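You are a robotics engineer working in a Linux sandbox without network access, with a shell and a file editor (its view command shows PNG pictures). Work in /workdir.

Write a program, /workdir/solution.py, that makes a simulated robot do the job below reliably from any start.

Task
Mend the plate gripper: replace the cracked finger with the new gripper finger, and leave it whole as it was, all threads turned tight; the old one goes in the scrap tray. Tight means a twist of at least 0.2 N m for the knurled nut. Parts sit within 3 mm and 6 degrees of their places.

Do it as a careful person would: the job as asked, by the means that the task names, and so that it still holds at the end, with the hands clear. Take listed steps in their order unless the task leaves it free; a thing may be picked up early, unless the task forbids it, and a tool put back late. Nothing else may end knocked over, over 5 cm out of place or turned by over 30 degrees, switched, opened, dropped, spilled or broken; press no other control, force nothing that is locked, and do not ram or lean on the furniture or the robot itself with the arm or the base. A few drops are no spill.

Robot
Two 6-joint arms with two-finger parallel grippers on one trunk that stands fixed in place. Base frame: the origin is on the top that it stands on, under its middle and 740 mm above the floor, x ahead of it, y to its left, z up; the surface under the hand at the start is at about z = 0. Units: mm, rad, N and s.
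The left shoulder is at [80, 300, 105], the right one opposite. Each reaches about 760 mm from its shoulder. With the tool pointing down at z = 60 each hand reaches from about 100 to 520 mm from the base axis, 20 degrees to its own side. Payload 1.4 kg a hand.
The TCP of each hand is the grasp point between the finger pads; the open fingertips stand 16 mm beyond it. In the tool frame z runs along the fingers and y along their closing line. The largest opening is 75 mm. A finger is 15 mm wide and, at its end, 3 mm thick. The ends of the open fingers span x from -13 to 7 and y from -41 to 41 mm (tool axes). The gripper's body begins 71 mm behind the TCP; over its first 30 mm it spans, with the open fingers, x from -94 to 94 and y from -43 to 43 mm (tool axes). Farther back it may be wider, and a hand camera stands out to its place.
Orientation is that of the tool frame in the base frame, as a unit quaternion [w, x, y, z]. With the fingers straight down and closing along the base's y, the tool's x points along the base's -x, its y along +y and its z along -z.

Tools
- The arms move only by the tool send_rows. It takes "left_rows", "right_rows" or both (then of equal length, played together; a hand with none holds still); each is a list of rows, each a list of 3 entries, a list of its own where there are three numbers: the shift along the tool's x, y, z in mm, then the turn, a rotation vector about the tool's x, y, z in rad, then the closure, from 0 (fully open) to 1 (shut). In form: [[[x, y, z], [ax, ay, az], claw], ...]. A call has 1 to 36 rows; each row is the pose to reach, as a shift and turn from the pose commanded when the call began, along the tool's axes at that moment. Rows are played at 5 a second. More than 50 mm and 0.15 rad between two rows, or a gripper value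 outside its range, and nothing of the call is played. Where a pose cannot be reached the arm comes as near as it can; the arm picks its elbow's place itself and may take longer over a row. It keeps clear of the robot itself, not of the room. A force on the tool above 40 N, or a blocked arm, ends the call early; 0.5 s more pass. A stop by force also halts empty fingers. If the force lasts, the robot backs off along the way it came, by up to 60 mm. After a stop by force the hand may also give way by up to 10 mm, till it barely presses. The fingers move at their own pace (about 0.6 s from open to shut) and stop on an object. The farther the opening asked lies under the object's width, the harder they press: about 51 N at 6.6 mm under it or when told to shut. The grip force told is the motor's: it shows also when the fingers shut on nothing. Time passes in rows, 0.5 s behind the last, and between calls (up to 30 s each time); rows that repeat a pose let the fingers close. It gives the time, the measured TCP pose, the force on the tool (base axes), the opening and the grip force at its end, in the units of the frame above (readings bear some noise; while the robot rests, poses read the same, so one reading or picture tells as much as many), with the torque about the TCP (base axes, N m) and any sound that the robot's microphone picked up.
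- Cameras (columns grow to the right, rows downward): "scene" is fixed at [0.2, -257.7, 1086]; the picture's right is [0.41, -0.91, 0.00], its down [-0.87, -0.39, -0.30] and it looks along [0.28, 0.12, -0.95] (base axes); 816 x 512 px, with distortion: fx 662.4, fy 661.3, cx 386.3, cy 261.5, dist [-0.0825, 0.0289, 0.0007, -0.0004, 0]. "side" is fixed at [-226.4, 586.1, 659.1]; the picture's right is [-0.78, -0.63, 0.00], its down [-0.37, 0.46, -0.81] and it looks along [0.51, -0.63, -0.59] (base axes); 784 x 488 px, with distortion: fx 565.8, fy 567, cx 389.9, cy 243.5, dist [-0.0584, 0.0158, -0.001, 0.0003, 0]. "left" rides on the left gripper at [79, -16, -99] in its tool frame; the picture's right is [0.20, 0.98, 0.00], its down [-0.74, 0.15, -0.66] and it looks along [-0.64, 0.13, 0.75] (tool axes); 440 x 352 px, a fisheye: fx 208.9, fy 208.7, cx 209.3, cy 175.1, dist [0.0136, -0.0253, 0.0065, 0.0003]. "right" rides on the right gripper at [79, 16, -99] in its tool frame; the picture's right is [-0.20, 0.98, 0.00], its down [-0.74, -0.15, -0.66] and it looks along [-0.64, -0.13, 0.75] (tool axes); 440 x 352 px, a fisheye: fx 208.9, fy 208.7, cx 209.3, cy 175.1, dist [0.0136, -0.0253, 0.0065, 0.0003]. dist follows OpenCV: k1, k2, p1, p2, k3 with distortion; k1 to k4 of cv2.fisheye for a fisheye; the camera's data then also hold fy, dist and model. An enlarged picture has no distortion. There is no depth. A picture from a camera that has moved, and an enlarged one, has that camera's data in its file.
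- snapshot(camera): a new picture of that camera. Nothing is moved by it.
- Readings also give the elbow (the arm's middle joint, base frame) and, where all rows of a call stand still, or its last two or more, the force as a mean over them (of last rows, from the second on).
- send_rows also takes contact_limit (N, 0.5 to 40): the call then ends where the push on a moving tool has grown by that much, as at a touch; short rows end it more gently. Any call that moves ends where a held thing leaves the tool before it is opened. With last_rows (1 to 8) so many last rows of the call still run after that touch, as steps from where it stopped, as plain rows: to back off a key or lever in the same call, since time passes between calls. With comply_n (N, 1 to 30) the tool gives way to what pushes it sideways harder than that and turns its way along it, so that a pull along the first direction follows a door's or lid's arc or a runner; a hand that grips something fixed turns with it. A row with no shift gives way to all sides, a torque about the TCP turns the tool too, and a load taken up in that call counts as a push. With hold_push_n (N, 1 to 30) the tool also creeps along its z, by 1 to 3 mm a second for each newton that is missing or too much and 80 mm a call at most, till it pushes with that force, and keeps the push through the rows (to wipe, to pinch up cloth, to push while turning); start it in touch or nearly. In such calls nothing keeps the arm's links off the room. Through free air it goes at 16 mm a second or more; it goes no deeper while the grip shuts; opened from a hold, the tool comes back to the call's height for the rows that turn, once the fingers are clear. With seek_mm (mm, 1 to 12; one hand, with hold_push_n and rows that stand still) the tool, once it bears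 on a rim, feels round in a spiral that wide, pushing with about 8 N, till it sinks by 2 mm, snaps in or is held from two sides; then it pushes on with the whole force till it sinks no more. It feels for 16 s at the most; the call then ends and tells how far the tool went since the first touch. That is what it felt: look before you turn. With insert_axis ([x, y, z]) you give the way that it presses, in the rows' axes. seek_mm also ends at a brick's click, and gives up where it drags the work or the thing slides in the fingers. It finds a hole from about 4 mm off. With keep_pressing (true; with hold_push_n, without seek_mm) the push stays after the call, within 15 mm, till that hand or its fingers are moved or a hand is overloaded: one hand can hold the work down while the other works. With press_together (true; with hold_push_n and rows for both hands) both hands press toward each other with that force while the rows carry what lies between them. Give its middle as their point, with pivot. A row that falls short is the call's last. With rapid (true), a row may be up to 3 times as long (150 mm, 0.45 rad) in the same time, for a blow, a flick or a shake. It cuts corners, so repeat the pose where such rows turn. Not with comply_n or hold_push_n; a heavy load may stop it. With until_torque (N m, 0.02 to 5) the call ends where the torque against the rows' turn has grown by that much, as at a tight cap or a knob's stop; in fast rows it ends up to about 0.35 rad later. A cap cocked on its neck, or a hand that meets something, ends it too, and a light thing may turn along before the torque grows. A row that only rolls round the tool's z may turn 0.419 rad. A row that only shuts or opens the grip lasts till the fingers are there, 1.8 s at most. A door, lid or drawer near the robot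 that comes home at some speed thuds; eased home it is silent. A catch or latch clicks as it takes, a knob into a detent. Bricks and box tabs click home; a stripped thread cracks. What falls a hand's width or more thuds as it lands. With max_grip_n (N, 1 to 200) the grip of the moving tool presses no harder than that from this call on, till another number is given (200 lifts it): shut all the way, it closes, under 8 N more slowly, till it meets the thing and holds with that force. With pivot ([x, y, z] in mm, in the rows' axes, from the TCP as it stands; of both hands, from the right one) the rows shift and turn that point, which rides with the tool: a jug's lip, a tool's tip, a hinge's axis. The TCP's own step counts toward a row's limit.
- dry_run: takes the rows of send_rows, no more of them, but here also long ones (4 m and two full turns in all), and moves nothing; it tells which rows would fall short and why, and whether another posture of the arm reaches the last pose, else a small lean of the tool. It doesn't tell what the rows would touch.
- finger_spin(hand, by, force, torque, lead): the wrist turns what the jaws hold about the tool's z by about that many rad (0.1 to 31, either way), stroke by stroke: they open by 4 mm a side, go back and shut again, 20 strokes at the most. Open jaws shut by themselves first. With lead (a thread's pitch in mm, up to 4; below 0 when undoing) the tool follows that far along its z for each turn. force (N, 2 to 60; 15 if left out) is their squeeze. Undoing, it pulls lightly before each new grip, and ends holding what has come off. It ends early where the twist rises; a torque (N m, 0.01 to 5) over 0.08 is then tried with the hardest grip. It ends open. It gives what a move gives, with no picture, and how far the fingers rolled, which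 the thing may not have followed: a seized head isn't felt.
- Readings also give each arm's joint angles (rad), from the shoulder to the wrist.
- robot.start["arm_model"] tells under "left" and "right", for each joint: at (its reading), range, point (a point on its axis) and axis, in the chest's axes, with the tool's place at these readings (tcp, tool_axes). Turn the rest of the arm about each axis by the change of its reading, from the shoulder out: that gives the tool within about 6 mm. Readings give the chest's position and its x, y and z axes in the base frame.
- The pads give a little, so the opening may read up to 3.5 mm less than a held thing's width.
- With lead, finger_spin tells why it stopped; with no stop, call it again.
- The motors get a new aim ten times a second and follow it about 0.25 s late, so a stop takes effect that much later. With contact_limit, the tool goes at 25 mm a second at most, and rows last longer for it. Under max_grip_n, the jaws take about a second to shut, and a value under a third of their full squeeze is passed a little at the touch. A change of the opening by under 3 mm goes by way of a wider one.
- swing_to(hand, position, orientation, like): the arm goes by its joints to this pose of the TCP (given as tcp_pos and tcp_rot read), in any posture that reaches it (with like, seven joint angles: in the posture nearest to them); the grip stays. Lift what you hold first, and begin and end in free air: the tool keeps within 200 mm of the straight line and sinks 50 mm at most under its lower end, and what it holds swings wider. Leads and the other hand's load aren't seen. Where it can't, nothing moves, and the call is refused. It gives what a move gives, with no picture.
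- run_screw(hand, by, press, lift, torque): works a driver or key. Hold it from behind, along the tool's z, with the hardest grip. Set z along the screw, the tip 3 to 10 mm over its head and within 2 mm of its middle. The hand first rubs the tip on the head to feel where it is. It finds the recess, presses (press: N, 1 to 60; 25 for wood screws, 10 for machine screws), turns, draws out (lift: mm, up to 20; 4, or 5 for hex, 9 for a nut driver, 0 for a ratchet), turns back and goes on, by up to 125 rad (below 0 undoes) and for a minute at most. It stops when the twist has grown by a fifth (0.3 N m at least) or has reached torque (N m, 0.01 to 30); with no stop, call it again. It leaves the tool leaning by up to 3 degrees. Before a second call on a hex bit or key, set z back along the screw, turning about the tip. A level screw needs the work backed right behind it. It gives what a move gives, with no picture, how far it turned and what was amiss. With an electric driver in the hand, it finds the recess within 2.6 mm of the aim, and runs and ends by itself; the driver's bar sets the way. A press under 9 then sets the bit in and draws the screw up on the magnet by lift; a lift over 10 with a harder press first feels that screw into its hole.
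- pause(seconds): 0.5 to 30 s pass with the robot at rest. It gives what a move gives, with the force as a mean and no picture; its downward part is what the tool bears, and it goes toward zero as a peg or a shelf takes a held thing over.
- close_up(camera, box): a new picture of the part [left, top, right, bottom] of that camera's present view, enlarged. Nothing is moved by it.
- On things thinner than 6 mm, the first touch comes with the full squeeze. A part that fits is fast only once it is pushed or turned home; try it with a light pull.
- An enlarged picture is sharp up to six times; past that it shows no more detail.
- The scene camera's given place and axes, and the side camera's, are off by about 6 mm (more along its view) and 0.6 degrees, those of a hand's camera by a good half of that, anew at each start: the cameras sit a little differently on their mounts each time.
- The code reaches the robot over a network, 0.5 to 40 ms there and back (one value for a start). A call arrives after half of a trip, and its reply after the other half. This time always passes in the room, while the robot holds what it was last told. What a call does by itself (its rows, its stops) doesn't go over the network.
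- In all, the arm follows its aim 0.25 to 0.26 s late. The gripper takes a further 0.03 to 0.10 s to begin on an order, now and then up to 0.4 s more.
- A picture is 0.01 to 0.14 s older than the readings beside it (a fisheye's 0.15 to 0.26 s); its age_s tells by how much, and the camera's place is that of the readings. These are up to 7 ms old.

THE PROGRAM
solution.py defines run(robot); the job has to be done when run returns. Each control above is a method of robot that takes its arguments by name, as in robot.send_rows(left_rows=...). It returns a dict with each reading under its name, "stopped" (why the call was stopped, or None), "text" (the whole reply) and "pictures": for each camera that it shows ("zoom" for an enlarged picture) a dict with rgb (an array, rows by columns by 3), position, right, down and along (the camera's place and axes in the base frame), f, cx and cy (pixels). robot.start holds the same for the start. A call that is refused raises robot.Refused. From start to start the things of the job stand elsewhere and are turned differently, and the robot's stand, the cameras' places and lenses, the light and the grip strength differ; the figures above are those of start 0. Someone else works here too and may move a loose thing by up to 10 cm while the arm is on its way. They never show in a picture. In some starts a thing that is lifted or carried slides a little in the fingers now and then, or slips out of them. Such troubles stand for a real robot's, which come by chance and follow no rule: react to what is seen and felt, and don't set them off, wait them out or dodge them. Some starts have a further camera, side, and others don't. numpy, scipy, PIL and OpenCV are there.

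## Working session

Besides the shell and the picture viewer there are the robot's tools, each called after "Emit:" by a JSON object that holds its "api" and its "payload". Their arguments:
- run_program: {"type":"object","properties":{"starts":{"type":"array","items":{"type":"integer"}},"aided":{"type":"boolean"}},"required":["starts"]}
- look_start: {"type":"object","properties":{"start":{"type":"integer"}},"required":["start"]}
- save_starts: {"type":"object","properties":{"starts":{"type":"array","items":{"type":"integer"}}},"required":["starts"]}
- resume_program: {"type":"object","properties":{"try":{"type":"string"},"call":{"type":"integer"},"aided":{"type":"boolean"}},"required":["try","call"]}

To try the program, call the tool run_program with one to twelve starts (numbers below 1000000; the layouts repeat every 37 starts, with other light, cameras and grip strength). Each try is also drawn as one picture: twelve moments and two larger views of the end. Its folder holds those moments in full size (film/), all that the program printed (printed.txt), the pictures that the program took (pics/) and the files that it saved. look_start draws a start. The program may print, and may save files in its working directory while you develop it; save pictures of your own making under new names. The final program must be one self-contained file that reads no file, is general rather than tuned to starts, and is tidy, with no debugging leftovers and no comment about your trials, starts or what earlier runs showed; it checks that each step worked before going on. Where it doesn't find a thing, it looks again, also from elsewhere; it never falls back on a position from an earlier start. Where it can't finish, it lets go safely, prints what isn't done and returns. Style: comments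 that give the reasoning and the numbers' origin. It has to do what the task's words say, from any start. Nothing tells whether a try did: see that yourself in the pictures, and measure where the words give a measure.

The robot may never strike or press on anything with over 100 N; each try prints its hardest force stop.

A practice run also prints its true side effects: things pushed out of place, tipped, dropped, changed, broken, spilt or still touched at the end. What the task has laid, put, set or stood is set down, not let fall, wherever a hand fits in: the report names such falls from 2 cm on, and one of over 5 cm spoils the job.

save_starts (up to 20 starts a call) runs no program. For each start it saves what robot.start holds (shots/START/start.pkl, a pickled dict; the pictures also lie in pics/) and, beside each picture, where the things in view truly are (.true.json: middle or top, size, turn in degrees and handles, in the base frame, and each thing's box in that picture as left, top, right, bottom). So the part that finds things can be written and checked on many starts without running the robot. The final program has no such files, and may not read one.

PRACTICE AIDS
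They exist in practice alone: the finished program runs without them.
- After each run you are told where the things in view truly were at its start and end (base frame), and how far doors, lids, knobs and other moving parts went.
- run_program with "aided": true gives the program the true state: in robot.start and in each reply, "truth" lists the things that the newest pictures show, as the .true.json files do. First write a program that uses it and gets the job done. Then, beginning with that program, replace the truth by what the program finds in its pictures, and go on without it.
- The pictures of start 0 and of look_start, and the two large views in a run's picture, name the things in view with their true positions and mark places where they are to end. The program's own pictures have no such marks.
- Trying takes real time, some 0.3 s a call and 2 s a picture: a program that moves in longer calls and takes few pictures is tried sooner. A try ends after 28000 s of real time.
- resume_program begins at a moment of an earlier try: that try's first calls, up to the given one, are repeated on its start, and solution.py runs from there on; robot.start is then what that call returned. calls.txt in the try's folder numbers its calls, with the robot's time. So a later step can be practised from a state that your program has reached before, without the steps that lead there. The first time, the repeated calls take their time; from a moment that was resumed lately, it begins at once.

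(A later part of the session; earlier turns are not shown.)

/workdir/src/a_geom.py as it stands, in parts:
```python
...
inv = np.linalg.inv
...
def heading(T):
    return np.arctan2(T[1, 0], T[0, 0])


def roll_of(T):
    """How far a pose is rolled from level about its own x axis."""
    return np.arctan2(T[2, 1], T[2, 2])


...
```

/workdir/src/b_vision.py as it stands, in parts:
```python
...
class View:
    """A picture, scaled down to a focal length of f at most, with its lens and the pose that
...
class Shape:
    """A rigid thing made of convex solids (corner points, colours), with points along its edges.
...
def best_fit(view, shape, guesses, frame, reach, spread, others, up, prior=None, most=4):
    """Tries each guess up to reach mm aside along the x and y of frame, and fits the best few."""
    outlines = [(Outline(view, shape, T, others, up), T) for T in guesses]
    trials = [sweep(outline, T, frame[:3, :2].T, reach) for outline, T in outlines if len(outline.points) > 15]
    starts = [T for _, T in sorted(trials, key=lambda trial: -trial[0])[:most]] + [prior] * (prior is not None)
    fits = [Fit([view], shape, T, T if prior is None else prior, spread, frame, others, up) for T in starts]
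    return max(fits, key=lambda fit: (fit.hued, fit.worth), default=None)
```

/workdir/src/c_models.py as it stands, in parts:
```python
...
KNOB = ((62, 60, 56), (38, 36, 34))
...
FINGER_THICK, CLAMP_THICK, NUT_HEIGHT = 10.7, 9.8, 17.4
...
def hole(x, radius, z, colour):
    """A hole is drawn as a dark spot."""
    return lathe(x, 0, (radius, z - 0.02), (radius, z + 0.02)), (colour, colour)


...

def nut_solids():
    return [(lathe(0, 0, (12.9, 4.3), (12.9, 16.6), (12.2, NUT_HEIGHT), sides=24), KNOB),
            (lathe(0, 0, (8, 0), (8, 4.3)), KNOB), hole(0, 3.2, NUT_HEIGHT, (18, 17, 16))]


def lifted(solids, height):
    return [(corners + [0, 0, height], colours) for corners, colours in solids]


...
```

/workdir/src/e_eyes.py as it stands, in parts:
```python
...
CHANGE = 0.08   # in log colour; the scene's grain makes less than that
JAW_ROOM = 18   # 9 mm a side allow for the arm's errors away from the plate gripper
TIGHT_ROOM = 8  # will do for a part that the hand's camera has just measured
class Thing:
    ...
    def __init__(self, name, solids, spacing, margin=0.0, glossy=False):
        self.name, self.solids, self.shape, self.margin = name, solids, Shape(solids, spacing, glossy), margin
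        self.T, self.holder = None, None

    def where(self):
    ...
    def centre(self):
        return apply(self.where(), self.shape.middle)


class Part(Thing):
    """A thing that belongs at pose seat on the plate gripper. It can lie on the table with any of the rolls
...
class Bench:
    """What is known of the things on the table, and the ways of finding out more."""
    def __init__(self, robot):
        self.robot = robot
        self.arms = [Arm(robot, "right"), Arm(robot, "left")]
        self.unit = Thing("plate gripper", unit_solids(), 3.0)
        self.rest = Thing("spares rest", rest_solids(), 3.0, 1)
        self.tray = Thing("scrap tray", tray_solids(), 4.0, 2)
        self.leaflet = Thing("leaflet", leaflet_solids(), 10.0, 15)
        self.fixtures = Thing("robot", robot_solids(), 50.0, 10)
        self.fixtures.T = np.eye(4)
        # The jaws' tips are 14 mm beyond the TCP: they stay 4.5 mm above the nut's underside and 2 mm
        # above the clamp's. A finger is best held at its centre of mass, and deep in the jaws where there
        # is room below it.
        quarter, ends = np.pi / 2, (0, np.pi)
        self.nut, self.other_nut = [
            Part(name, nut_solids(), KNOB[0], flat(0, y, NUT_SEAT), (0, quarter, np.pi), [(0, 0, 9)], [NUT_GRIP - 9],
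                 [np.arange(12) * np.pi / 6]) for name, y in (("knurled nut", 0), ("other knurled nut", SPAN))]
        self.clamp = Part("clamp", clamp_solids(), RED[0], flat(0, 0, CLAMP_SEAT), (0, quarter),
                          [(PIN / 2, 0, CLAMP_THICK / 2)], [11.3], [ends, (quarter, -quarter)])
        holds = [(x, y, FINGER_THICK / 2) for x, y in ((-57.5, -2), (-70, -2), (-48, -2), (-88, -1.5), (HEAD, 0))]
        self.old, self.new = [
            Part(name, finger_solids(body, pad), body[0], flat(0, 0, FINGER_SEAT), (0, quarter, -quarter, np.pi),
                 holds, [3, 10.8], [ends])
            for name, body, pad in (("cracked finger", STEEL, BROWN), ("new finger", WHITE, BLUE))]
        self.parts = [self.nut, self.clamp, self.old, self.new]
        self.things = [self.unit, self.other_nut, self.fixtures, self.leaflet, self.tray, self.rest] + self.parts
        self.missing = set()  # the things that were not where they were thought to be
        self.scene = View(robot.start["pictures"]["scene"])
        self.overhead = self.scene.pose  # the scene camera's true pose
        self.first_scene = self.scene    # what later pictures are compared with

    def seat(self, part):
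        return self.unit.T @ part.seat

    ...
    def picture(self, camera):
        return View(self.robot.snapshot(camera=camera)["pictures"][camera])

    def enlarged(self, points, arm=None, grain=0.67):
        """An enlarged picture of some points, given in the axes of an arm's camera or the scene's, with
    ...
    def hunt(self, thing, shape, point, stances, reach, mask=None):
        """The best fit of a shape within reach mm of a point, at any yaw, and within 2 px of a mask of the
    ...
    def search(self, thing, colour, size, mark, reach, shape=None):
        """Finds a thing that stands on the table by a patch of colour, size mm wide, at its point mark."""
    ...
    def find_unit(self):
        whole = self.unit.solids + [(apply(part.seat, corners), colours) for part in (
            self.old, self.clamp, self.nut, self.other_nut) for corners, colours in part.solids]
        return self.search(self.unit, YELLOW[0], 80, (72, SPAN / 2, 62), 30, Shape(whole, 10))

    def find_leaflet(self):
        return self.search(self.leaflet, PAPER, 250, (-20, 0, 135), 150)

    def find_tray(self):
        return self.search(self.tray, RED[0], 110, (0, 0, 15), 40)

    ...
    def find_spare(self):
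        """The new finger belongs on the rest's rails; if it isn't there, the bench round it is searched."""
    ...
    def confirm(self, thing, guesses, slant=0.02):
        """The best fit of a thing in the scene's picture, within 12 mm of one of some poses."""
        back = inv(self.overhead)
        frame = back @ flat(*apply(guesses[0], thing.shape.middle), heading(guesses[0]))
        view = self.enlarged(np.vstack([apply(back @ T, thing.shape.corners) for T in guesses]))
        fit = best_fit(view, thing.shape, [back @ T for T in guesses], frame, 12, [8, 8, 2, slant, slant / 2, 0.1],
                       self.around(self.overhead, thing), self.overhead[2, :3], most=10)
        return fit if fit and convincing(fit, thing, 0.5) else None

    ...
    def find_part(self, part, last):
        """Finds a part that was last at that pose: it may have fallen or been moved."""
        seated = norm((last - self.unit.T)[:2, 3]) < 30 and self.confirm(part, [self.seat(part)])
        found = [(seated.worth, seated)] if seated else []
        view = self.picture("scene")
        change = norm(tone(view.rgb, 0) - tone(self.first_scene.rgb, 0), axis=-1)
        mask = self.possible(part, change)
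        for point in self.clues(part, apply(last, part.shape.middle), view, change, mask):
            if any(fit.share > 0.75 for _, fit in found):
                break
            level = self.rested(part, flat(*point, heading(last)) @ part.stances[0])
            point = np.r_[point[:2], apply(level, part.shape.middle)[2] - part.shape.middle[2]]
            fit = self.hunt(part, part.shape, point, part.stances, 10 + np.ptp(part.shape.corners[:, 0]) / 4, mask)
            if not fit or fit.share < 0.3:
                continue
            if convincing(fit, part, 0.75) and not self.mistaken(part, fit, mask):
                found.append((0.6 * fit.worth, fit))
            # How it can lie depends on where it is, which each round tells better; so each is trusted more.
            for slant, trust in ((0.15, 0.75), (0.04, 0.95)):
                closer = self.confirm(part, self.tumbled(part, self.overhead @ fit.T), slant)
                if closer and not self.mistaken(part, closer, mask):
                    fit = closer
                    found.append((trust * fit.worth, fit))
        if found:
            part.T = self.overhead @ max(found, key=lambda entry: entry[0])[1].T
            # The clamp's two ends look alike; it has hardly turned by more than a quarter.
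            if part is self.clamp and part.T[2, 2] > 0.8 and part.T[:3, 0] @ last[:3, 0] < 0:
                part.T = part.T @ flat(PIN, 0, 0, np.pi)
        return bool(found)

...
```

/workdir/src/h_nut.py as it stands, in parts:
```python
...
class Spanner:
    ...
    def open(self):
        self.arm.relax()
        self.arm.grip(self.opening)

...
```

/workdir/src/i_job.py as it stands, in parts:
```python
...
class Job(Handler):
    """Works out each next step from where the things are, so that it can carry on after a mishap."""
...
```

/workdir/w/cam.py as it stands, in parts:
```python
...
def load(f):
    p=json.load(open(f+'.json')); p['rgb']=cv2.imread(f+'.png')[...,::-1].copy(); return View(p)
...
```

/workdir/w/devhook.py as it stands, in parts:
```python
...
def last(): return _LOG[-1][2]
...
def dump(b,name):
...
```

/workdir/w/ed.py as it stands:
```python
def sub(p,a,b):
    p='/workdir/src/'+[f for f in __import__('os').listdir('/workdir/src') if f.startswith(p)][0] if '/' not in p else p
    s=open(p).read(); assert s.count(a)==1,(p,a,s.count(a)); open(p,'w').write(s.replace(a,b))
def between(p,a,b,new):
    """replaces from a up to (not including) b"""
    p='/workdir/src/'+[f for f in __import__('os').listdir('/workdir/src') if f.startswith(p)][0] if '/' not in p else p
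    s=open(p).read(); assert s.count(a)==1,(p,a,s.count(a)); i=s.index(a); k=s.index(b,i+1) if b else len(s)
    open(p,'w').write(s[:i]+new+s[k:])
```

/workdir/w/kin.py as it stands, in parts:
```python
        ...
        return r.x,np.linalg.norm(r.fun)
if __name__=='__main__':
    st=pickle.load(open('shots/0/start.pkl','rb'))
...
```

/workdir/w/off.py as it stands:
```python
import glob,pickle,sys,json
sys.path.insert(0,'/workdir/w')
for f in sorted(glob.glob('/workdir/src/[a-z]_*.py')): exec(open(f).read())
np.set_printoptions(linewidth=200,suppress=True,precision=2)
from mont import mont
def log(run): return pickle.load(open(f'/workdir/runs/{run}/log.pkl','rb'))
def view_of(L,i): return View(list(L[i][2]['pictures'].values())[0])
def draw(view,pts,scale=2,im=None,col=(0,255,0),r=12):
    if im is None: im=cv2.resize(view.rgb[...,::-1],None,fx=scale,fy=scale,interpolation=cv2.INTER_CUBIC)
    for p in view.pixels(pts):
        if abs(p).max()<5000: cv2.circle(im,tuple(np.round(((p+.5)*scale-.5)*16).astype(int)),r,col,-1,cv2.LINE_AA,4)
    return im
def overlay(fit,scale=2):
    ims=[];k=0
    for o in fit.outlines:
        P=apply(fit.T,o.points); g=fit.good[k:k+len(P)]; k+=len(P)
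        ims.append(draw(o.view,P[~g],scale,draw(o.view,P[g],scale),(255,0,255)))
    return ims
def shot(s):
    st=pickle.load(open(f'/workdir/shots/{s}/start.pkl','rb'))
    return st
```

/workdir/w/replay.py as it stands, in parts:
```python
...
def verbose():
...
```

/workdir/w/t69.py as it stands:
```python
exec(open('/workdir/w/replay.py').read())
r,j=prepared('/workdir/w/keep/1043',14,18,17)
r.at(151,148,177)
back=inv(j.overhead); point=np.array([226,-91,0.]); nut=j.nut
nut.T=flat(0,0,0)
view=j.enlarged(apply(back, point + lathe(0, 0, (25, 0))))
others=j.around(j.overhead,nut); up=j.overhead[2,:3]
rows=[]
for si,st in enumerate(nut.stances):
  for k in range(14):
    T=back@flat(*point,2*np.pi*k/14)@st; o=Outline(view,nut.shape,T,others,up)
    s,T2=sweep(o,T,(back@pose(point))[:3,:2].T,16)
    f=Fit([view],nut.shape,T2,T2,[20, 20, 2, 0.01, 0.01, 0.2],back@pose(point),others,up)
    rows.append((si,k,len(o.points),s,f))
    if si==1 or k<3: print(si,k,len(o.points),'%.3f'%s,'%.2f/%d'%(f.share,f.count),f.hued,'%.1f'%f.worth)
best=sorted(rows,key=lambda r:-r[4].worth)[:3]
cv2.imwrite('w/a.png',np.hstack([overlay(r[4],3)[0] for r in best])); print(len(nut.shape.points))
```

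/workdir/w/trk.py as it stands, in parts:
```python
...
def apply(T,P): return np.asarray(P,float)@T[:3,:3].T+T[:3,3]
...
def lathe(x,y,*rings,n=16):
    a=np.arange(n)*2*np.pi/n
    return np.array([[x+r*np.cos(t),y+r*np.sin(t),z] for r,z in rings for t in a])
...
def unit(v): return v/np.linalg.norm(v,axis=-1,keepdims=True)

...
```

```bash
cd /workdir && cat > w/cases.py <<'E'
# cuts the scene-camera searches out of dev logs, for offline use
import sys,re
exec(open('/workdir/w/replay.py').read())
os.makedirs('/workdir/w/cases',exist_ok=True)
for d in sorted(glob.glob('/workdir/runs/'+sys.argv[1]+'*')):
    L=pickle.load(open(d+'/log.pkl','rb')); lines=open(d+'/trace.txt').read().split('\n')
    scenes=[i for i,e in enumerate(L) if e[0]=='snapshot' and e[1]['camera']=='scene']
    first_hand=next(i for i,e in enumerate(L) if e[0]=='close_up' and e[1]['camera']!='scene')
    s0=max(i for i in scenes if i<first_hand)
    zs=lambda a,b:[L[i][2]['pictures']['zoom'] for i in range(a,b+1) if L[i][0]=='close_up' and L[i][1]['camera']=='scene']
    cases=[]; idx=0
    for l in lines:
        m=re.search(r'fit\d+ \[(\d+)\]',l)
        if m: idx=int(m[1])
        if l.strip().startswith('find_part') and idx>s0:
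            name=l.split('find_part')[1].split(':')[0].strip(); s=max(i for i in scenes if i<=idx)
            mv=max(i for i in range(s) if isinstance(L[i][2],dict) and 'left_joint angles' in L[i][2])
            if sum(c['name']==name for c in cases)<3:
                cases.append(dict(name=name,line=l.strip(),scene=L[s][2]['pictures']['scene'],zooms=zs(s-4,idx),things=L[s][2]['_things'],truth=L[s][2].get('truth'),
                              read={k:v for k,v in L[mv][2].items() if k!='pictures'}))
    mv=max(i for i in range(s0) if 'left_joint angles' in L[i][2])
    pickle.dump(dict(start=L[0][2],scene=L[s0][2]['pictures']['scene'],zooms=zs(1,s0),read={k:v for k,v in L[mv][2].items() if k!='pictures'},cases=cases),open('/workdir/w/cases/'+d.split('/')[-1]+'.pkl','wb'))
    print(d,len(cases)); del L
E
python3 w/cases.py 058; ls runs | awk -F_ '{print $1}' | uniq -c | tr '\n' ' '; ls runs/*/log.pkl | wc -l; grep -l "find_part" runs/*/trace.txt | tr '\n' ' '; cat src/d_arm.py
```

```text
/workdir/runs/058_start1024 3
/workdir/runs/058_start1030 2
/workdir/runs/058_start1039 2
/workdir/runs/058_start1043 3
/workdir/runs/058_start1047 4
/workdir/runs/058_start1050 5
/workdir/runs/058_start1053 5
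/workdir/runs/058_start1057 3
      1 003       1 004       1 005       2 006       1 007       1 008       1 009       1 010       1 011       1 012       1 013       1 014       1 015       1 016       2 017       1 018       1 019       1 020       1 021       1 022       1 023       1 024       1 025       1 026       2 027       1 028       1 029       4 030      12 031       6 032       1 033      10 034       4 035       3 036       3 037       6 038       3 039      12 040       3 041      11 042      12 043      12 044      12 045      10 046       7 047      10 048       2 049       1 050       8 051      12 052      12 053       6 054       6 055      12 056      11 057       8 058 81
runs/034_start28/trace.txt runs/034_start3/trace.txt runs/034_start6/trace.txt runs/035_start2/trace.txt runs/035_start21/trace.txt runs/035_start28/trace.txt runs/035_start4/trace.txt runs/036_start1/trace.txt runs/036_start21/trace.txt runs/036_start4/trace.txt runs/037_start4/trace.txt runs/038_start11/trace.txt runs/038_start2/trace.txt runs/038_start21/trace.txt runs/038_start22/trace.txt runs/038_start4/trace.txt runs/038_start6/trace.txt runs/039_start2/trace.txt runs/039_start22/trace.txt runs/039_start4/trace.txt runs/040_start65/trace.txt runs/044_start134/trace.txt runs/044_start138/trace.txt runs/044_start139/trace.txt runs/044_start144/trace.txt runs/044_start151/trace.txt runs/045_start152/trace.txt runs/054_start2/trace.txt runs/054_start22/trace.txt runs/055_start22/trace.txt runs/058_start1024/trace.txt runs/058_start1030/trace.txt runs/058_start1039/trace.txt runs/058_start1043/trace.txt runs/058_start1047/trace.txt runs/058_start1050/trace.txt runs/058_start1053/trace.txt runs/058_start1057/trace.txt 
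# ---------------------------------------------------------------- an arm

# How far each joint stays behind its aim on account of friction, going up and going down (rad).
# These are means over long free moves; each arm refines them as it goes.
FRICTION = np.array([[0.006, 0.020, 0.013, 0.014, 0.016, 0.014],
                     [-0.006, -0.021, -0.021, -0.014, -0.015, -0.013]])
JOINTS = [0, 1, 3, 4, 5, 6]  # the third of the seven readings is no joint on this arm
LEVER = np.array([1, 1, 1, 150, 150, 150])  # weighs a turn as the shift that it makes 150 mm away
ROW = np.array([42, 0.135])  # a row may be 50 mm and 0.15 rad long
PAD_GIVE = 3.5  # the opening may read so much less than what is held


class Arm:
    """Moves one hand to true poses, although its joints rub and its readings are off.

    Friction: every joint is aimed beyond its goal by as much as it stays behind.
    Readings: the true pose is that of the joints plus an offset each, on a base that is
    shifted a little. A Kalman filter learns these twelve numbers from the hand's camera.
    """

    def __init__(self, robot, side):
        self.robot, self.side = robot, side
        model, chest = robot.start["arm_model"][side], np.array(robot.start["chest position"])
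        self.zero = np.array(model["at"])[JOINTS]
        self.points = np.array(model["point"])[JOINTS] + chest
        self.axes = unit(np.array(model["axis"])[JOINTS])
        self.zero_tool = pose(model["tcp"] + chest, Rotation.from_matrix(np.array(model["tool_axes"]).T).as_matrix())
        self.base = self.points[0] * [1, 1, 0]
        # Room at the stops for the friction's lead; the elbow is straight at 0.24 and is kept bent.
        self.low, self.high = np.array(model["range"])[JOINTS].T + [[0.035], [-0.035]]
        self.low[2] = 0.55
        self.friction = FRICTION.copy()
        self.error = np.zeros(12)
        self.doubt = np.diag(np.r_[[0.04] * 6, 12, 12, 2, 0.005, 0.005, 0.015] ** 2)
        self.claw, self.load, self.calibrated = 0.0, None, False
        self.read(robot.start)
        self.aim = None  # the joint angles of the commanded pose
        self.lens = View(robot.start["pictures"][side])
        self.eye = inv(self.read_tool) @ self.lens.pose  # the camera's pose in tool axes
        self.body = Shape(body_solids(self.eye[:3, 3]), 12).points
        self.jaw = Shape(jaw_solids(0)[:2], 5).points

    # -- kinematics

    def links(self, q):
        """The tool's pose at joint angles q, with a point on each joint's axis and the axes."""
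        T, points, axes = np.eye(4), [], []
        for point, axis, angle in zip(self.points, self.axes, q - self.zero):
            points.append(apply(T, point))
            axes.append(T[:3, :3] @ axis)
            R = cv2.Rodrigues(axis * angle)[0]
            T = T @ pose(point - R @ point, R)
        return T @ self.zero_tool, np.array(points), np.array(axes)

    def jacobian(self, q):
        T, points, axes = self.links(q)
        return np.c_[np.cross(axes, T[:3, 3] - points), axes].T

    def tool(self, q=None):
        """The true pose of the tool, at the present readings or at q."""
        return nudge(self.error[6:]) @ self.links((self.q if q is None else q) + self.error[:6])[0]

    def camera(self):
        return self.tool() @ self.eye

    def height(self):
        return self.tool()[2, 3]

    def bearing(self, point):
        return np.arctan2(point[1] - self.base[1], point[0] - self.base[0])

    def distance(self, point):
        return norm((point - self.base)[:2])

    def solids(self):
        """A rough hull of the arm as it stands, to tell what it hides."""
        T, points, _ = self.links(self.q)
        cube = box(-35, 35, -35, 35, -35, 35)
        hand = body_solids(self.eye[:3, 3]) + jaw_solids(self.opening)
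        return [(np.vstack([a + cube, b + cube]), WHITE) for a, b in zip(points[1:], points[2:])] + [
            (apply(T, corners), colours) for corners, colours in hand]

    def hull(self, opening):
        """Points on the edges of the hand, in tool axes."""
        jaw = self.jaw + [0, opening / 2, 0]
        return np.vstack([jaw, jaw * [1, -1, 1], self.body])

    def joints(self, T, near=None, lean=False):
        """Readings at which the tool truly has pose T, or None where there are none.
        With lean, the tool may tilt by up to half a radian where the reach needs it."""
        if near is None:  # the first joint sets the bearing, and the last one takes it out of the yaw
            bearing = self.bearing(T[:3, 3])
            near = np.r_[bearing, self.zero[1:5], wrapped(bearing - heading(T) + np.pi)]
        goal = inv(nudge(self.error[6:])) @ T
        weight = np.array([1, 1, 1, 10, 10, 150]) if lean else LEVER

        def off(q):
            return gap(goal, self.links(q + self.error[:6])[0])

        def slope(q):
            J = self.jacobian(q + self.error[:6])
            J[3:] -= np.cross(off(q)[3:], J[3:], axis=0) / 2  # turns don't simply add while some tilt is left
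            return weight[:, None] * J

        fit = least_squares(lambda q: weight * off(q), np.clip(near, self.low + 1e-6, self.high - 1e-6), slope,
                            bounds=(self.low, self.high), xtol=1e-4, ftol=1e-3, max_nfev=40)
        return fit.x if norm(fit.fun) < (5 if lean else 0.3) else None

    def between(self, a, b, step):
        """Joint angles from a to b, in steps that move the hand by about that many mm."""
        n = int(norm(LEVER * (self.jacobian((a + b) / 2) @ (b - a))) / step) + 1
        return [a + (b - a) * (i + 1) / n for i in range(n)]

    def read(self, reply):
        """Takes in a reply. The joints read to 0.1 degree only; the tool's pose refines them."""
        side = self.side
        self.read_tool = pose(reply[side + "_tcp_pos"],
                              Rotation.from_quat(np.roll(reply[side + "_tcp_rot"], -1)).as_matrix())
        q = np.array(reply[side + "_joint angles"])[JOINTS]
        weight = 1 / np.array([0.12] * 3 + [0.001] * 3)
        A = np.vstack([weight[:, None] * self.jacobian(q), np.eye(6) / 0.0006])
        b = np.r_[weight * gap(self.links(q)[0], self.read_tool), np.zeros(6)]
        self.q = q + np.linalg.lstsq(A, b, rcond=None)[0]
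        self.opening = reply[side + "_gripper_width"]
        self.torque = np.array(reply[side + "_torque"]) @ self.read_tool[:3, 2]  # about the tool's z
        self.pressing = reply[side + "_contact_force"][2] > 11  # downward; in free air friction shows as up to 7 N

    def learn(self, tool, noise):
        """Takes in a true pose of the tool that was seen, with its covariance (base axes)."""
        # The gears have about 0.2 degree of play, so a part of each offset is new every time.
        self.doubt[:6, :6] += np.eye(6) * 0.003 ** 2
        now = self.tool()
        H = np.c_[self.jacobian(self.q + self.error[:6]), np.eye(6)]
        H[:3, 9:] = np.cross(np.eye(3), now[:3, 3]).T
        gain = self.doubt @ H.T @ inv(H @ self.doubt @ H.T + noise)
        self.error += gain @ gap(now, tool)
        self.doubt -= gain @ H @ self.doubt

    # -- motion

    def anchor(self):
        """Rows count from the commanded pose, which no reading tells: this sets it to the present one."""
        self.aim = np.clip(self.q, self.low, self.high)
        T = self.links(self.aim)[0]
        with suppress(self.robot.Refused):  # close to the robot's body; the stop there has set it nearly so
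            self.read(self.robot.swing_to(hand=self.side, position=T[:3, 3].tolist(),
                                          orientation=np.roll(Rotation.from_matrix(T[:3, :3]).as_quat(), 1).tolist()))

    def send(self, aims, hold=1, **options):
        """Plays a list of joint aims as rows; gives the reason where they were stopped."""
        if self.aim is None:
            self.anchor()
        longest = ROW * (3 if options.get("rapid") else 1)
        poses, last = [], self.aim
        for aim in aims:
            step = gap(self.links(last)[0], self.links(aim)[0])
            n = int(max([norm(step[:3]), norm(step[3:])] / longest)) + 1
            poses += [last + (aim - last) * (i + 1) / n for i in range(n)]
            last = aim
        poses += [last] * hold
        stopped = None
        while poses and not stopped:
            part, poses = poses[:36], poses[36:]
            back = inv(self.links(self.aim)[0])
            steps = [twist(back @ self.links(q)[0]) for q in part]
            rows = [[s[:3].tolist(), s[3:].tolist(), self.claw] for s in steps]
            reply = self.robot.send_rows(**{self.side + "_rows": rows}, **options)
            self.read(reply)
            self.aim = part[-1]
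            stopped = reply["stopped"] or ("out of reach" if "out of reach" in reply["text"] else None)
        if stopped:
            self.anchor()
        if self.load and self.opening < self.held_width - PAD_GIVE:
            thing = self.load
            thing.T, thing.holder, self.load = thing.where(), None, None
            raise Lost(thing)
        return stopped

    def follow(self, path, hold=1, **options):
        """Goes through joint angles, each joint aimed ahead by its friction in the way that it goes."""
        aims, last, self.way = [], self.q, np.zeros(6)
        for q in path:
            moving = np.abs(q - last) > 0.0004
            self.way = np.where(moving, np.sign(q - last), self.way)
            lead = np.select([self.way > 0, self.way < 0], self.friction, self.friction.mean(0))
            if not aims:  # take up the friction first, so that all joints set off together
                aims.append(last + lead)
            aims.append(q + lead)
            last = np.where(moving, q, last)
        return self.send(aims, hold, **options)

    def through(self, poses, lean=False):
        """Joint angles for poses that follow on from the present one."""
        path = [self.q]
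        for T in poses:
            q = self.joints(T, path[-1], lean)
            path.append(self.joints(T, path[-1], True) if q is None else q)
            if path[-1] is None:
                raise Trouble("a place is out of the %s arm's reach" % self.side)
        return path[1:]

    def go(self, goal, speed=60, hold=1):
        """Goes along the straight line to a pose, at that many mm a second."""
        start = self.tool()
        step = gap(start, goal)
        n = int(max(norm(step[:3]) / (speed * 0.2), norm(step[3:]) / 0.11)) + 1
        return self.follow(self.through([moved(start, step * (i + 1) / n) for i in range(n)]), hold)

    def settle(self, goal, tolerance=0.5, tries=4):
        """Brings the tool to rest on a pose nearby, unless it presses on something."""
        target = self.through([goal])
        for _ in range(tries):
            off = gap(self.tool(), goal)
            if self.pressing or norm(off[:3]) < tolerance and norm(off[3:]) < 0.015 * tolerance:
                break
            before = self.q
            if self.follow(target):
                break
            for j in np.flatnonzero(self.way):
                row, lag = int(self.way[j] < 0), self.aim[j] - self.q[j]
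                if (self.q - before)[j] * self.way[j] > 0.001 or abs(lag) > abs(self.friction[row, j]):
                    self.friction[row, j] += 0.8 * (lag - self.friction[row, j])
            self.friction = np.clip(self.friction / FRICTION, 0.4, 1.6) * FRICTION

    def rock(self, angle):
        """Rolls the wrist to and fro, and keeps pressing as it does."""
        self.send([self.aim + [0, 0, 0, 0, 0, roll * angle] for roll in (0.5, 1, 1, 0.3, -0.3, -1, -1, -0.5, 0)])

    def relax(self):
        """Stops pushing, so that the hand stays where it is when it lets go."""
        self.send([self.q], 0)

    def grip(self, opening):
        """Sets the jaws, with the arm at rest."""
        self.claw = float(np.clip(1 - opening / 75, 0, 1))
        self.send([], 3)
```

```bash
cd /workdir && for d in $(grep -l "find_part" runs/0{35,36,37,38,39,40,44,45,54,55}*/trace.txt); do n=$(basename $(dirname $d)); [ -f runs/$n/log.pkl ] && (sed "s#sys.argv\[1\]+'\*'#sys.argv[1]#" w/cases.py > w/_c.py; python3 w/_c.py $n 2>&1 | tail -1); done
cat > w/tcases.py <<'E'
import sys,re
exec(open('/workdir/w/replay.py').read())
class Case(Fake):
    def __init__(s,d): s.start=d['start']; s.n=0
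    def at(s,c): s.scene=c['scene']; s.view=View(s.scene); s.zooms=sorted(c['zooms'],key=lambda p:p['f'])
def load(f):
    d=pickle.load(open(f,'rb')); r=Case(d); j=Job(r); r.at(d)
    for a in j.arms: a.read(d['read'])
    j.find_unit()
    for p in (j.nut,j.other_nut,j.clamp,j.old): p.T=j.seat(p)
    j.find_leaflet(),j.find_tray(),j.find_spare(); j.first_scene=j.picture('scene')
    for p in j.parts: p.first_place=p.centre(); p.first_pose=p.T
    return d,r,j
def enter(r,j,c):
    r.at(c)
    for a in j.arms: a.read(c['read'])
    W=dict(c['things']); corr=j.unit.T@inv(W['plate gripper'])
    for t in j.things:
        if t.name in W and t is not j.fixtures: t.T=None if W[t.name] is None else corr@W[t.name]
    return next(p for p in j.parts if p.name==c['name'])
if __name__=='__main__' and len(sys.argv)>2:
  if len(sys.argv)>3: verbose()
  for f in sorted(glob.glob('/workdir/w/cases/'+sys.argv[1]+'*')):
    if not any(sys.argv[2] in c['name'] for c in pickle.load(open(f,'rb'))['cases']): continue
    d,r,j=load(f)
    for c in d['cases']:
        if sys.argv[2] not in c['name']: continue
        p=enter(r,j,c); t=time.time(); last=[]
        c0=Bench.mistaken
        def mk(s,part,fit,m):
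            b=c0(s,part,fit,m)
            if not b: last.append(fit)
            return b
        Bench.mistaken=mk; ok=j.find_part(p,p.T); Bench.mistaken=c0
        sh=[('%.2f/%d'%(x.share,x.count)) for x in last if np.allclose(j.overhead@x.T,p.T)]
        print(f.split('/')[-1][:-4],p.name[:3],ok and (p.centre().round().tolist(),round(np.degrees(heading(p.T))),round(np.degrees(roll_of(p.T)))),sh[:1],'%.0fs'%(time.time()-t),'| was',re.sub(r'array|\.0|\.(?=[,\]])|[()]|,| {2,}','',c['line'].split(':')[1]),flush=True)
E
python3 w/tcases.py 0 nut
```

```text
/workdir/runs/055_start22 1
058_start1024 knu False [] 10s | was  True [ 486 -31211] [-1415 -78] [476 -313 14] 166 90
058_start1024 knu ([486.0, -312.0, 11.0], -79, -19) ['0.52/46'] 11s | was  False False [476 -313 14] 166 90
058_start1024 knu False [] 13s | was  True [ 486 -31211] [ 1515 101] [476 -313 14] 166 90
058_start1030 knu ([451.0, -127.0, 9.0], -131, 178) ['0.89/76'] 17s | was  True [ 451 -1279] [78 -160-1] [460 -141 9] 107 180
058_start1030 knu ([451.0, -128.0, 9.0], -177, 1) ['0.70/65'] 13s | was  True [ 450 -1289] [-112] [460 -141 9] 107 180
058_start1039 knu ([527.0, 172.0, 10.0], -106, -170) ['0.81/60'] 9s | was  True [527 17011] [7-20 -131] [534 173 11] 20 168
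058_start1043 knu False [] 15s | was  False False [240 -86 14] -32 90
058_start1043 knu False [] 15s | was  False False [240 -86 14] -32 90
058_start1043 knu False [] 17s | was  False False [240 -86 14] -32 90
058_start1047 knu ([206.0, -166.0, 9.0], -153, -1) ['0.71/67'] 12s | was  True [ 206 -1669] [4-0 130] [205 -168 9] -111 180
058_start1050 knu ([354.0, -330.0, 9.0], 106, 0) ['0.66/66'] 11s | was  True [ 353 -3309] [ -00 -74] [359 -336 9] 130 0
058_start1053 knu ([294.0, -172.0, 9.0], -102, -1) ['0.73/69'] 14s | was  True [ 294 -1729] [ 11 78] [311 -165 9] 3 180
058_start1057 knu False [] 14s | was  False False [218 -42 65] -90 0
058_start1057 knu False [] 15s | was  False False [218 -42 65] -90 0
058_start1057 knu False [] 15s | was  False False [218 -42 65] -90 0
```

```bash
cd /workdir && ls w/cases && diff -r src w/src_bak10 && echo same; grep -n "\.shape" src/e_eyes.py | wc -l
```

```text
055_start22.pkl
058_start1024.pkl
058_start1030.pkl
058_start1039.pkl
058_start1043.pkl
058_start1047.pkl
058_start1050.pkl
058_start1053.pkl
058_start1057.pkl
same
32
```

```bash
cd /workdir && grep -h "find_part" runs/034*/trace.txt runs/040*/trace.txt runs/044*/trace.txt runs/045*/trace.txt -H | sed 's/array//g; s/\.0//g; s/  */ /g' | cut -c6-150; echo; grep -H "^!! Lost" runs/03[0-4]*/trace.txt runs/04*/trace.txt | cut -c6-110 | head -40
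```

```text
034_start28/trace.txt: find_part new finger : (True, (([204., -80., 15.]), ([ -35., 110., -111.])), ([161, -99, 16], 32, 90))
034_start3/trace.txt: find_part cracked finger : (True, (([459., 108., 37.]), ([ -6., 4., 163.])), ([458, 101, 38], 73, 6))
034_start6/trace.txt: find_part new finger : (True, (([ 319., -356., 5.]), ([ 0., -0., 2.])), ([326, -356, 6], -88, 0))
040_start65/trace.txt: find_part clamp : (True, (([256., 480., 5.]), ([ 1., 0., -99.])), ([260, 474, 5], -9, 0))
044_start134/trace.txt: find_part clamp : (True, (([ 343., -247., 6.]), ([ 1., 0., 52.])), ([340, -248, 5], -38, 0))
044_start138/trace.txt: find_part knurled nut : (True, (([ 273., -190., 9.]), ([ 1., 0., 52.])), ([278, -187, 9], -73, 0))
044_start138/trace.txt: find_part new finger : (True, (([ 342., -117., 15.]), ([83., 44., 47.])), ([349, -114, 16], 58, 90))
044_start139/trace.txt: find_part knurled nut : (True, (([328., -74., 9.]), ([ -0., -0., -153.])), ([338, -85, 9], 85, 0))
044_start144/trace.txt: find_part clamp : (True, (([ 282., -358., 5.]), ([-2., 0., 30.])), ([287, -349, 5], -60, 0))
044_start151/trace.txt: find_part clamp : (True, (([ 348., -165., 5.]), ([ 0., 1., 103.])), ([335, -146, 5], 13, 0))
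045_start152/trace.txt: find_part new finger : (True, (([ 188., -193., 22.]), ([ -2., 2., -27.])), ([196, -202, 23], -117, 0))

034_start28/trace.txt:!! Lost new finger in insert send t 376.6
034_start3/trace.txt:!! Lost None in undo_nut check_grip t 232.7
034_start3/trace.txt:!! Lost None in undo_nut check_grip t 276.6
034_start3/trace.txt:!! Lost None in undo_nut check_grip t 320.7
034_start3/trace.txt:!! Lost cracked finger in scrap send t 446.4
034_start6/trace.txt:!! Lost new finger in pick send t 417.7
040_start65/trace.txt:!! Lost ['clamp'] in pick expect t 388.6
044_start134/trace.txt:!! Lost ['clamp'] in pick expect t 365.5
044_start138/trace.txt:!! Lost [] in undo_nut check_grip t 232.1
044_start138/trace.txt:!! Lost ['new finger'] in insert send t 409.8
044_start139/trace.txt:!! Lost ['knurled nut'] in pick expect t 456.3
044_start144/trace.txt:!! Lost ['clamp'] in pick expect t 396.2
044_start151/trace.txt:!! Lost ['clamp'] in pick expect t 391.8
046_start188/trace.txt:!! Lost [] in undo_nut check_grip t 218.7
046_start188/trace.txt:!! Lost [] in undo_nut check_grip t 261.6
047_start139/trace.txt:!! Lost [] in undo_nut check_grip t 228.2
047_start188/trace.txt:!! Lost [] in undo_nut check_grip t 219.7
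```

```bash
cd /workdir && cat > w/e1.py <<'E'
exec(open('/workdir/w/ed.py').read())
between('c_','def nut_solids():','def lifted','''def nut_solids(colours=KNOB):
    holes = [hole(0, 3.2, z, (18, 17, 16)) for z in (0, NUT_HEIGHT)]
    return [(lathe(0, 0, (12.9, 4.3), (12.9, 16.6), (12.2, NUT_HEIGHT), sides=24), colours),
            (lathe(0, 0, (8, 0), (8, 4.3)), colours)] + holes


''')
sub('e_','''        self.T, self.holder = None, None
''','''        self.plain = self.shape  # what is fitted from afar, and where it has tipped over
        self.T, self.holder = None, None
''')
sub('e_','''        self.clamp = Part(''','''        self.nut.plain = Shape(nut_solids([np.mean(KNOB, 0)] * 2), 2.0, True)  # on its side, its top has no edge
        self.clamp = Part(''')
sub('e_','fit = best_fit(view, thing.shape, [back @ T','fit = best_fit(view, thing.plain, [back @ T')
sub('e_','fit = self.hunt(part, part.shape, point','fit = self.hunt(part, part.plain, point')
E
python3 w/e1.py; python3 w/tcases.py 0 nut
```

```text
058_start1024 knu ([485.0, -309.0, 13.0], 52, -152) ['0.52/45'] 16s | was  True [ 486 -31211] [-1415 -78] [476 -313 14] 166 90
058_start1024 knu ([485.0, -309.0, 13.0], 52, -152) ['0.55/48'] 13s | was  False False [476 -313 14] 166 90
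058_start1024 knu ([485.0, -309.0, 13.0], 52, -152) ['0.54/47'] 12s | was  True [ 486 -31211] [ 1515 101] [476 -313 14] 166 90
058_start1030 knu ([452.0, -127.0, 9.0], -23, 179) ['0.83/70'] 22s | was  True [ 451 -1279] [78 -160-1] [460 -141 9] 107 180
058_start1030 knu ([452.0, -127.0, 9.0], 157, -180) ['0.85/71'] 2s | was  True [ 450 -1289] [-112] [460 -141 9] 107 180
058_start1039 knu ([526.0, 172.0, 9.0], 129, -180) ['0.78/58'] 13s | was  True [527 17011] [7-20 -131] [534 173 11] 20 168
058_start1043 knu False [] 12s | was  False False [240 -86 14] -32 90
058_start1043 knu False [] 14s | was  False False [240 -86 14] -32 90
058_start1043 knu False [] 14s | was  False False [240 -86 14] -32 90
058_start1047 knu ([207.0, -167.0, 9.0], 29, -179) ['0.85/72'] 12s | was  True [ 206 -1669] [4-0 130] [205 -168 9] -111 180
058_start1050 knu ([354.0, -330.0, 9.0], 129, 0) ['0.72/63'] 13s | was  True [ 353 -3309] [ -00 -74] [359 -336 9] 130 0
058_start1053 knu ([293.0, -172.0, 10.0], 75, 14) ['0.89/78'] 14s | was  True [ 294 -1729] [ 11 78] [311 -165 9] 3 180
058_start1057 knu False [] 15s | was  False False [218 -42 65] -90 0
058_start1057 knu False [] 15s | was  False False [218 -42 65] -90 0
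058_start1057 knu False [] 11s | was  False False [218 -42 65] -90 0
```

```bash
cd /workdir && sed -i 's/nut\.shape,T/nut.plain,T/g' w/t69.py && python3 w/t69.py; cat > w/t70.py <<'E'
import sys; sys.argv=sys.argv[:1]
exec(open('/workdir/w/tcases.py').read())
ims=[]
for n,pt in (('1024',(485,-309,0)),('1030',(452,-127,0)),('1039',(526,172,0)),('1053',(293,-172,0)),('1050',(354,-330,0))):
    d,r,j=load(f'/workdir/w/cases/058_start{n}.pkl'); p=enter(r,j,d['cases'][0])
    v=j.enlarged(apply(inv(j.overhead), np.array(pt) + lathe(0, 0, (25, 0))))
    ims.append(cv2.resize(v.rgb[...,::-1],(640,400),interpolation=cv2.INTER_CUBIC))
ims.append(ims[0]*0)
cv2.imwrite('w/a.png',np.vstack([np.hstack(ims[:3]),np.hstack(ims[3:])]))
E
python3 w/t70.py
```

```text
True True True True
0 0 73 0.351 0.39/28 True 1.6
0 1 72 0.350 0.39/28 True 1.6
0 2 72 0.352 0.46/33 True 3.2
1 0 32 0.196 0.28/9 True 0.2
1 1 47 0.177 0.27/13 True 0.2
1 2 35 0.203 0.46/16 True 1.5
1 3 55 0.188 0.27/15 True 0.3
1 4 56 0.189 0.30/17 True 0.5
1 5 56 0.213 0.84/47 True 27.8
1 6 59 0.310 0.79/44 True 21.3
1 7 36 0.245 0.47/17 True 1.8
1 8 45 0.120 0.36/20 True 0.9
1 9 32 0.258 0.47/15 True 1.5
1 10 55 0.170 0.27/15 True 0.3
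1 11 59 0.194 0.35/21 True 0.9
1 12 59 0.255 0.41/24 True 1.6
1 13 61 0.254 0.41/25 True 1.7
2 0 71 0.354 0.33/24 True 0.9
2 1 72 0.348 0.38/27 True 1.4
2 2 72 0.351 0.36/26 True 1.2
472
```

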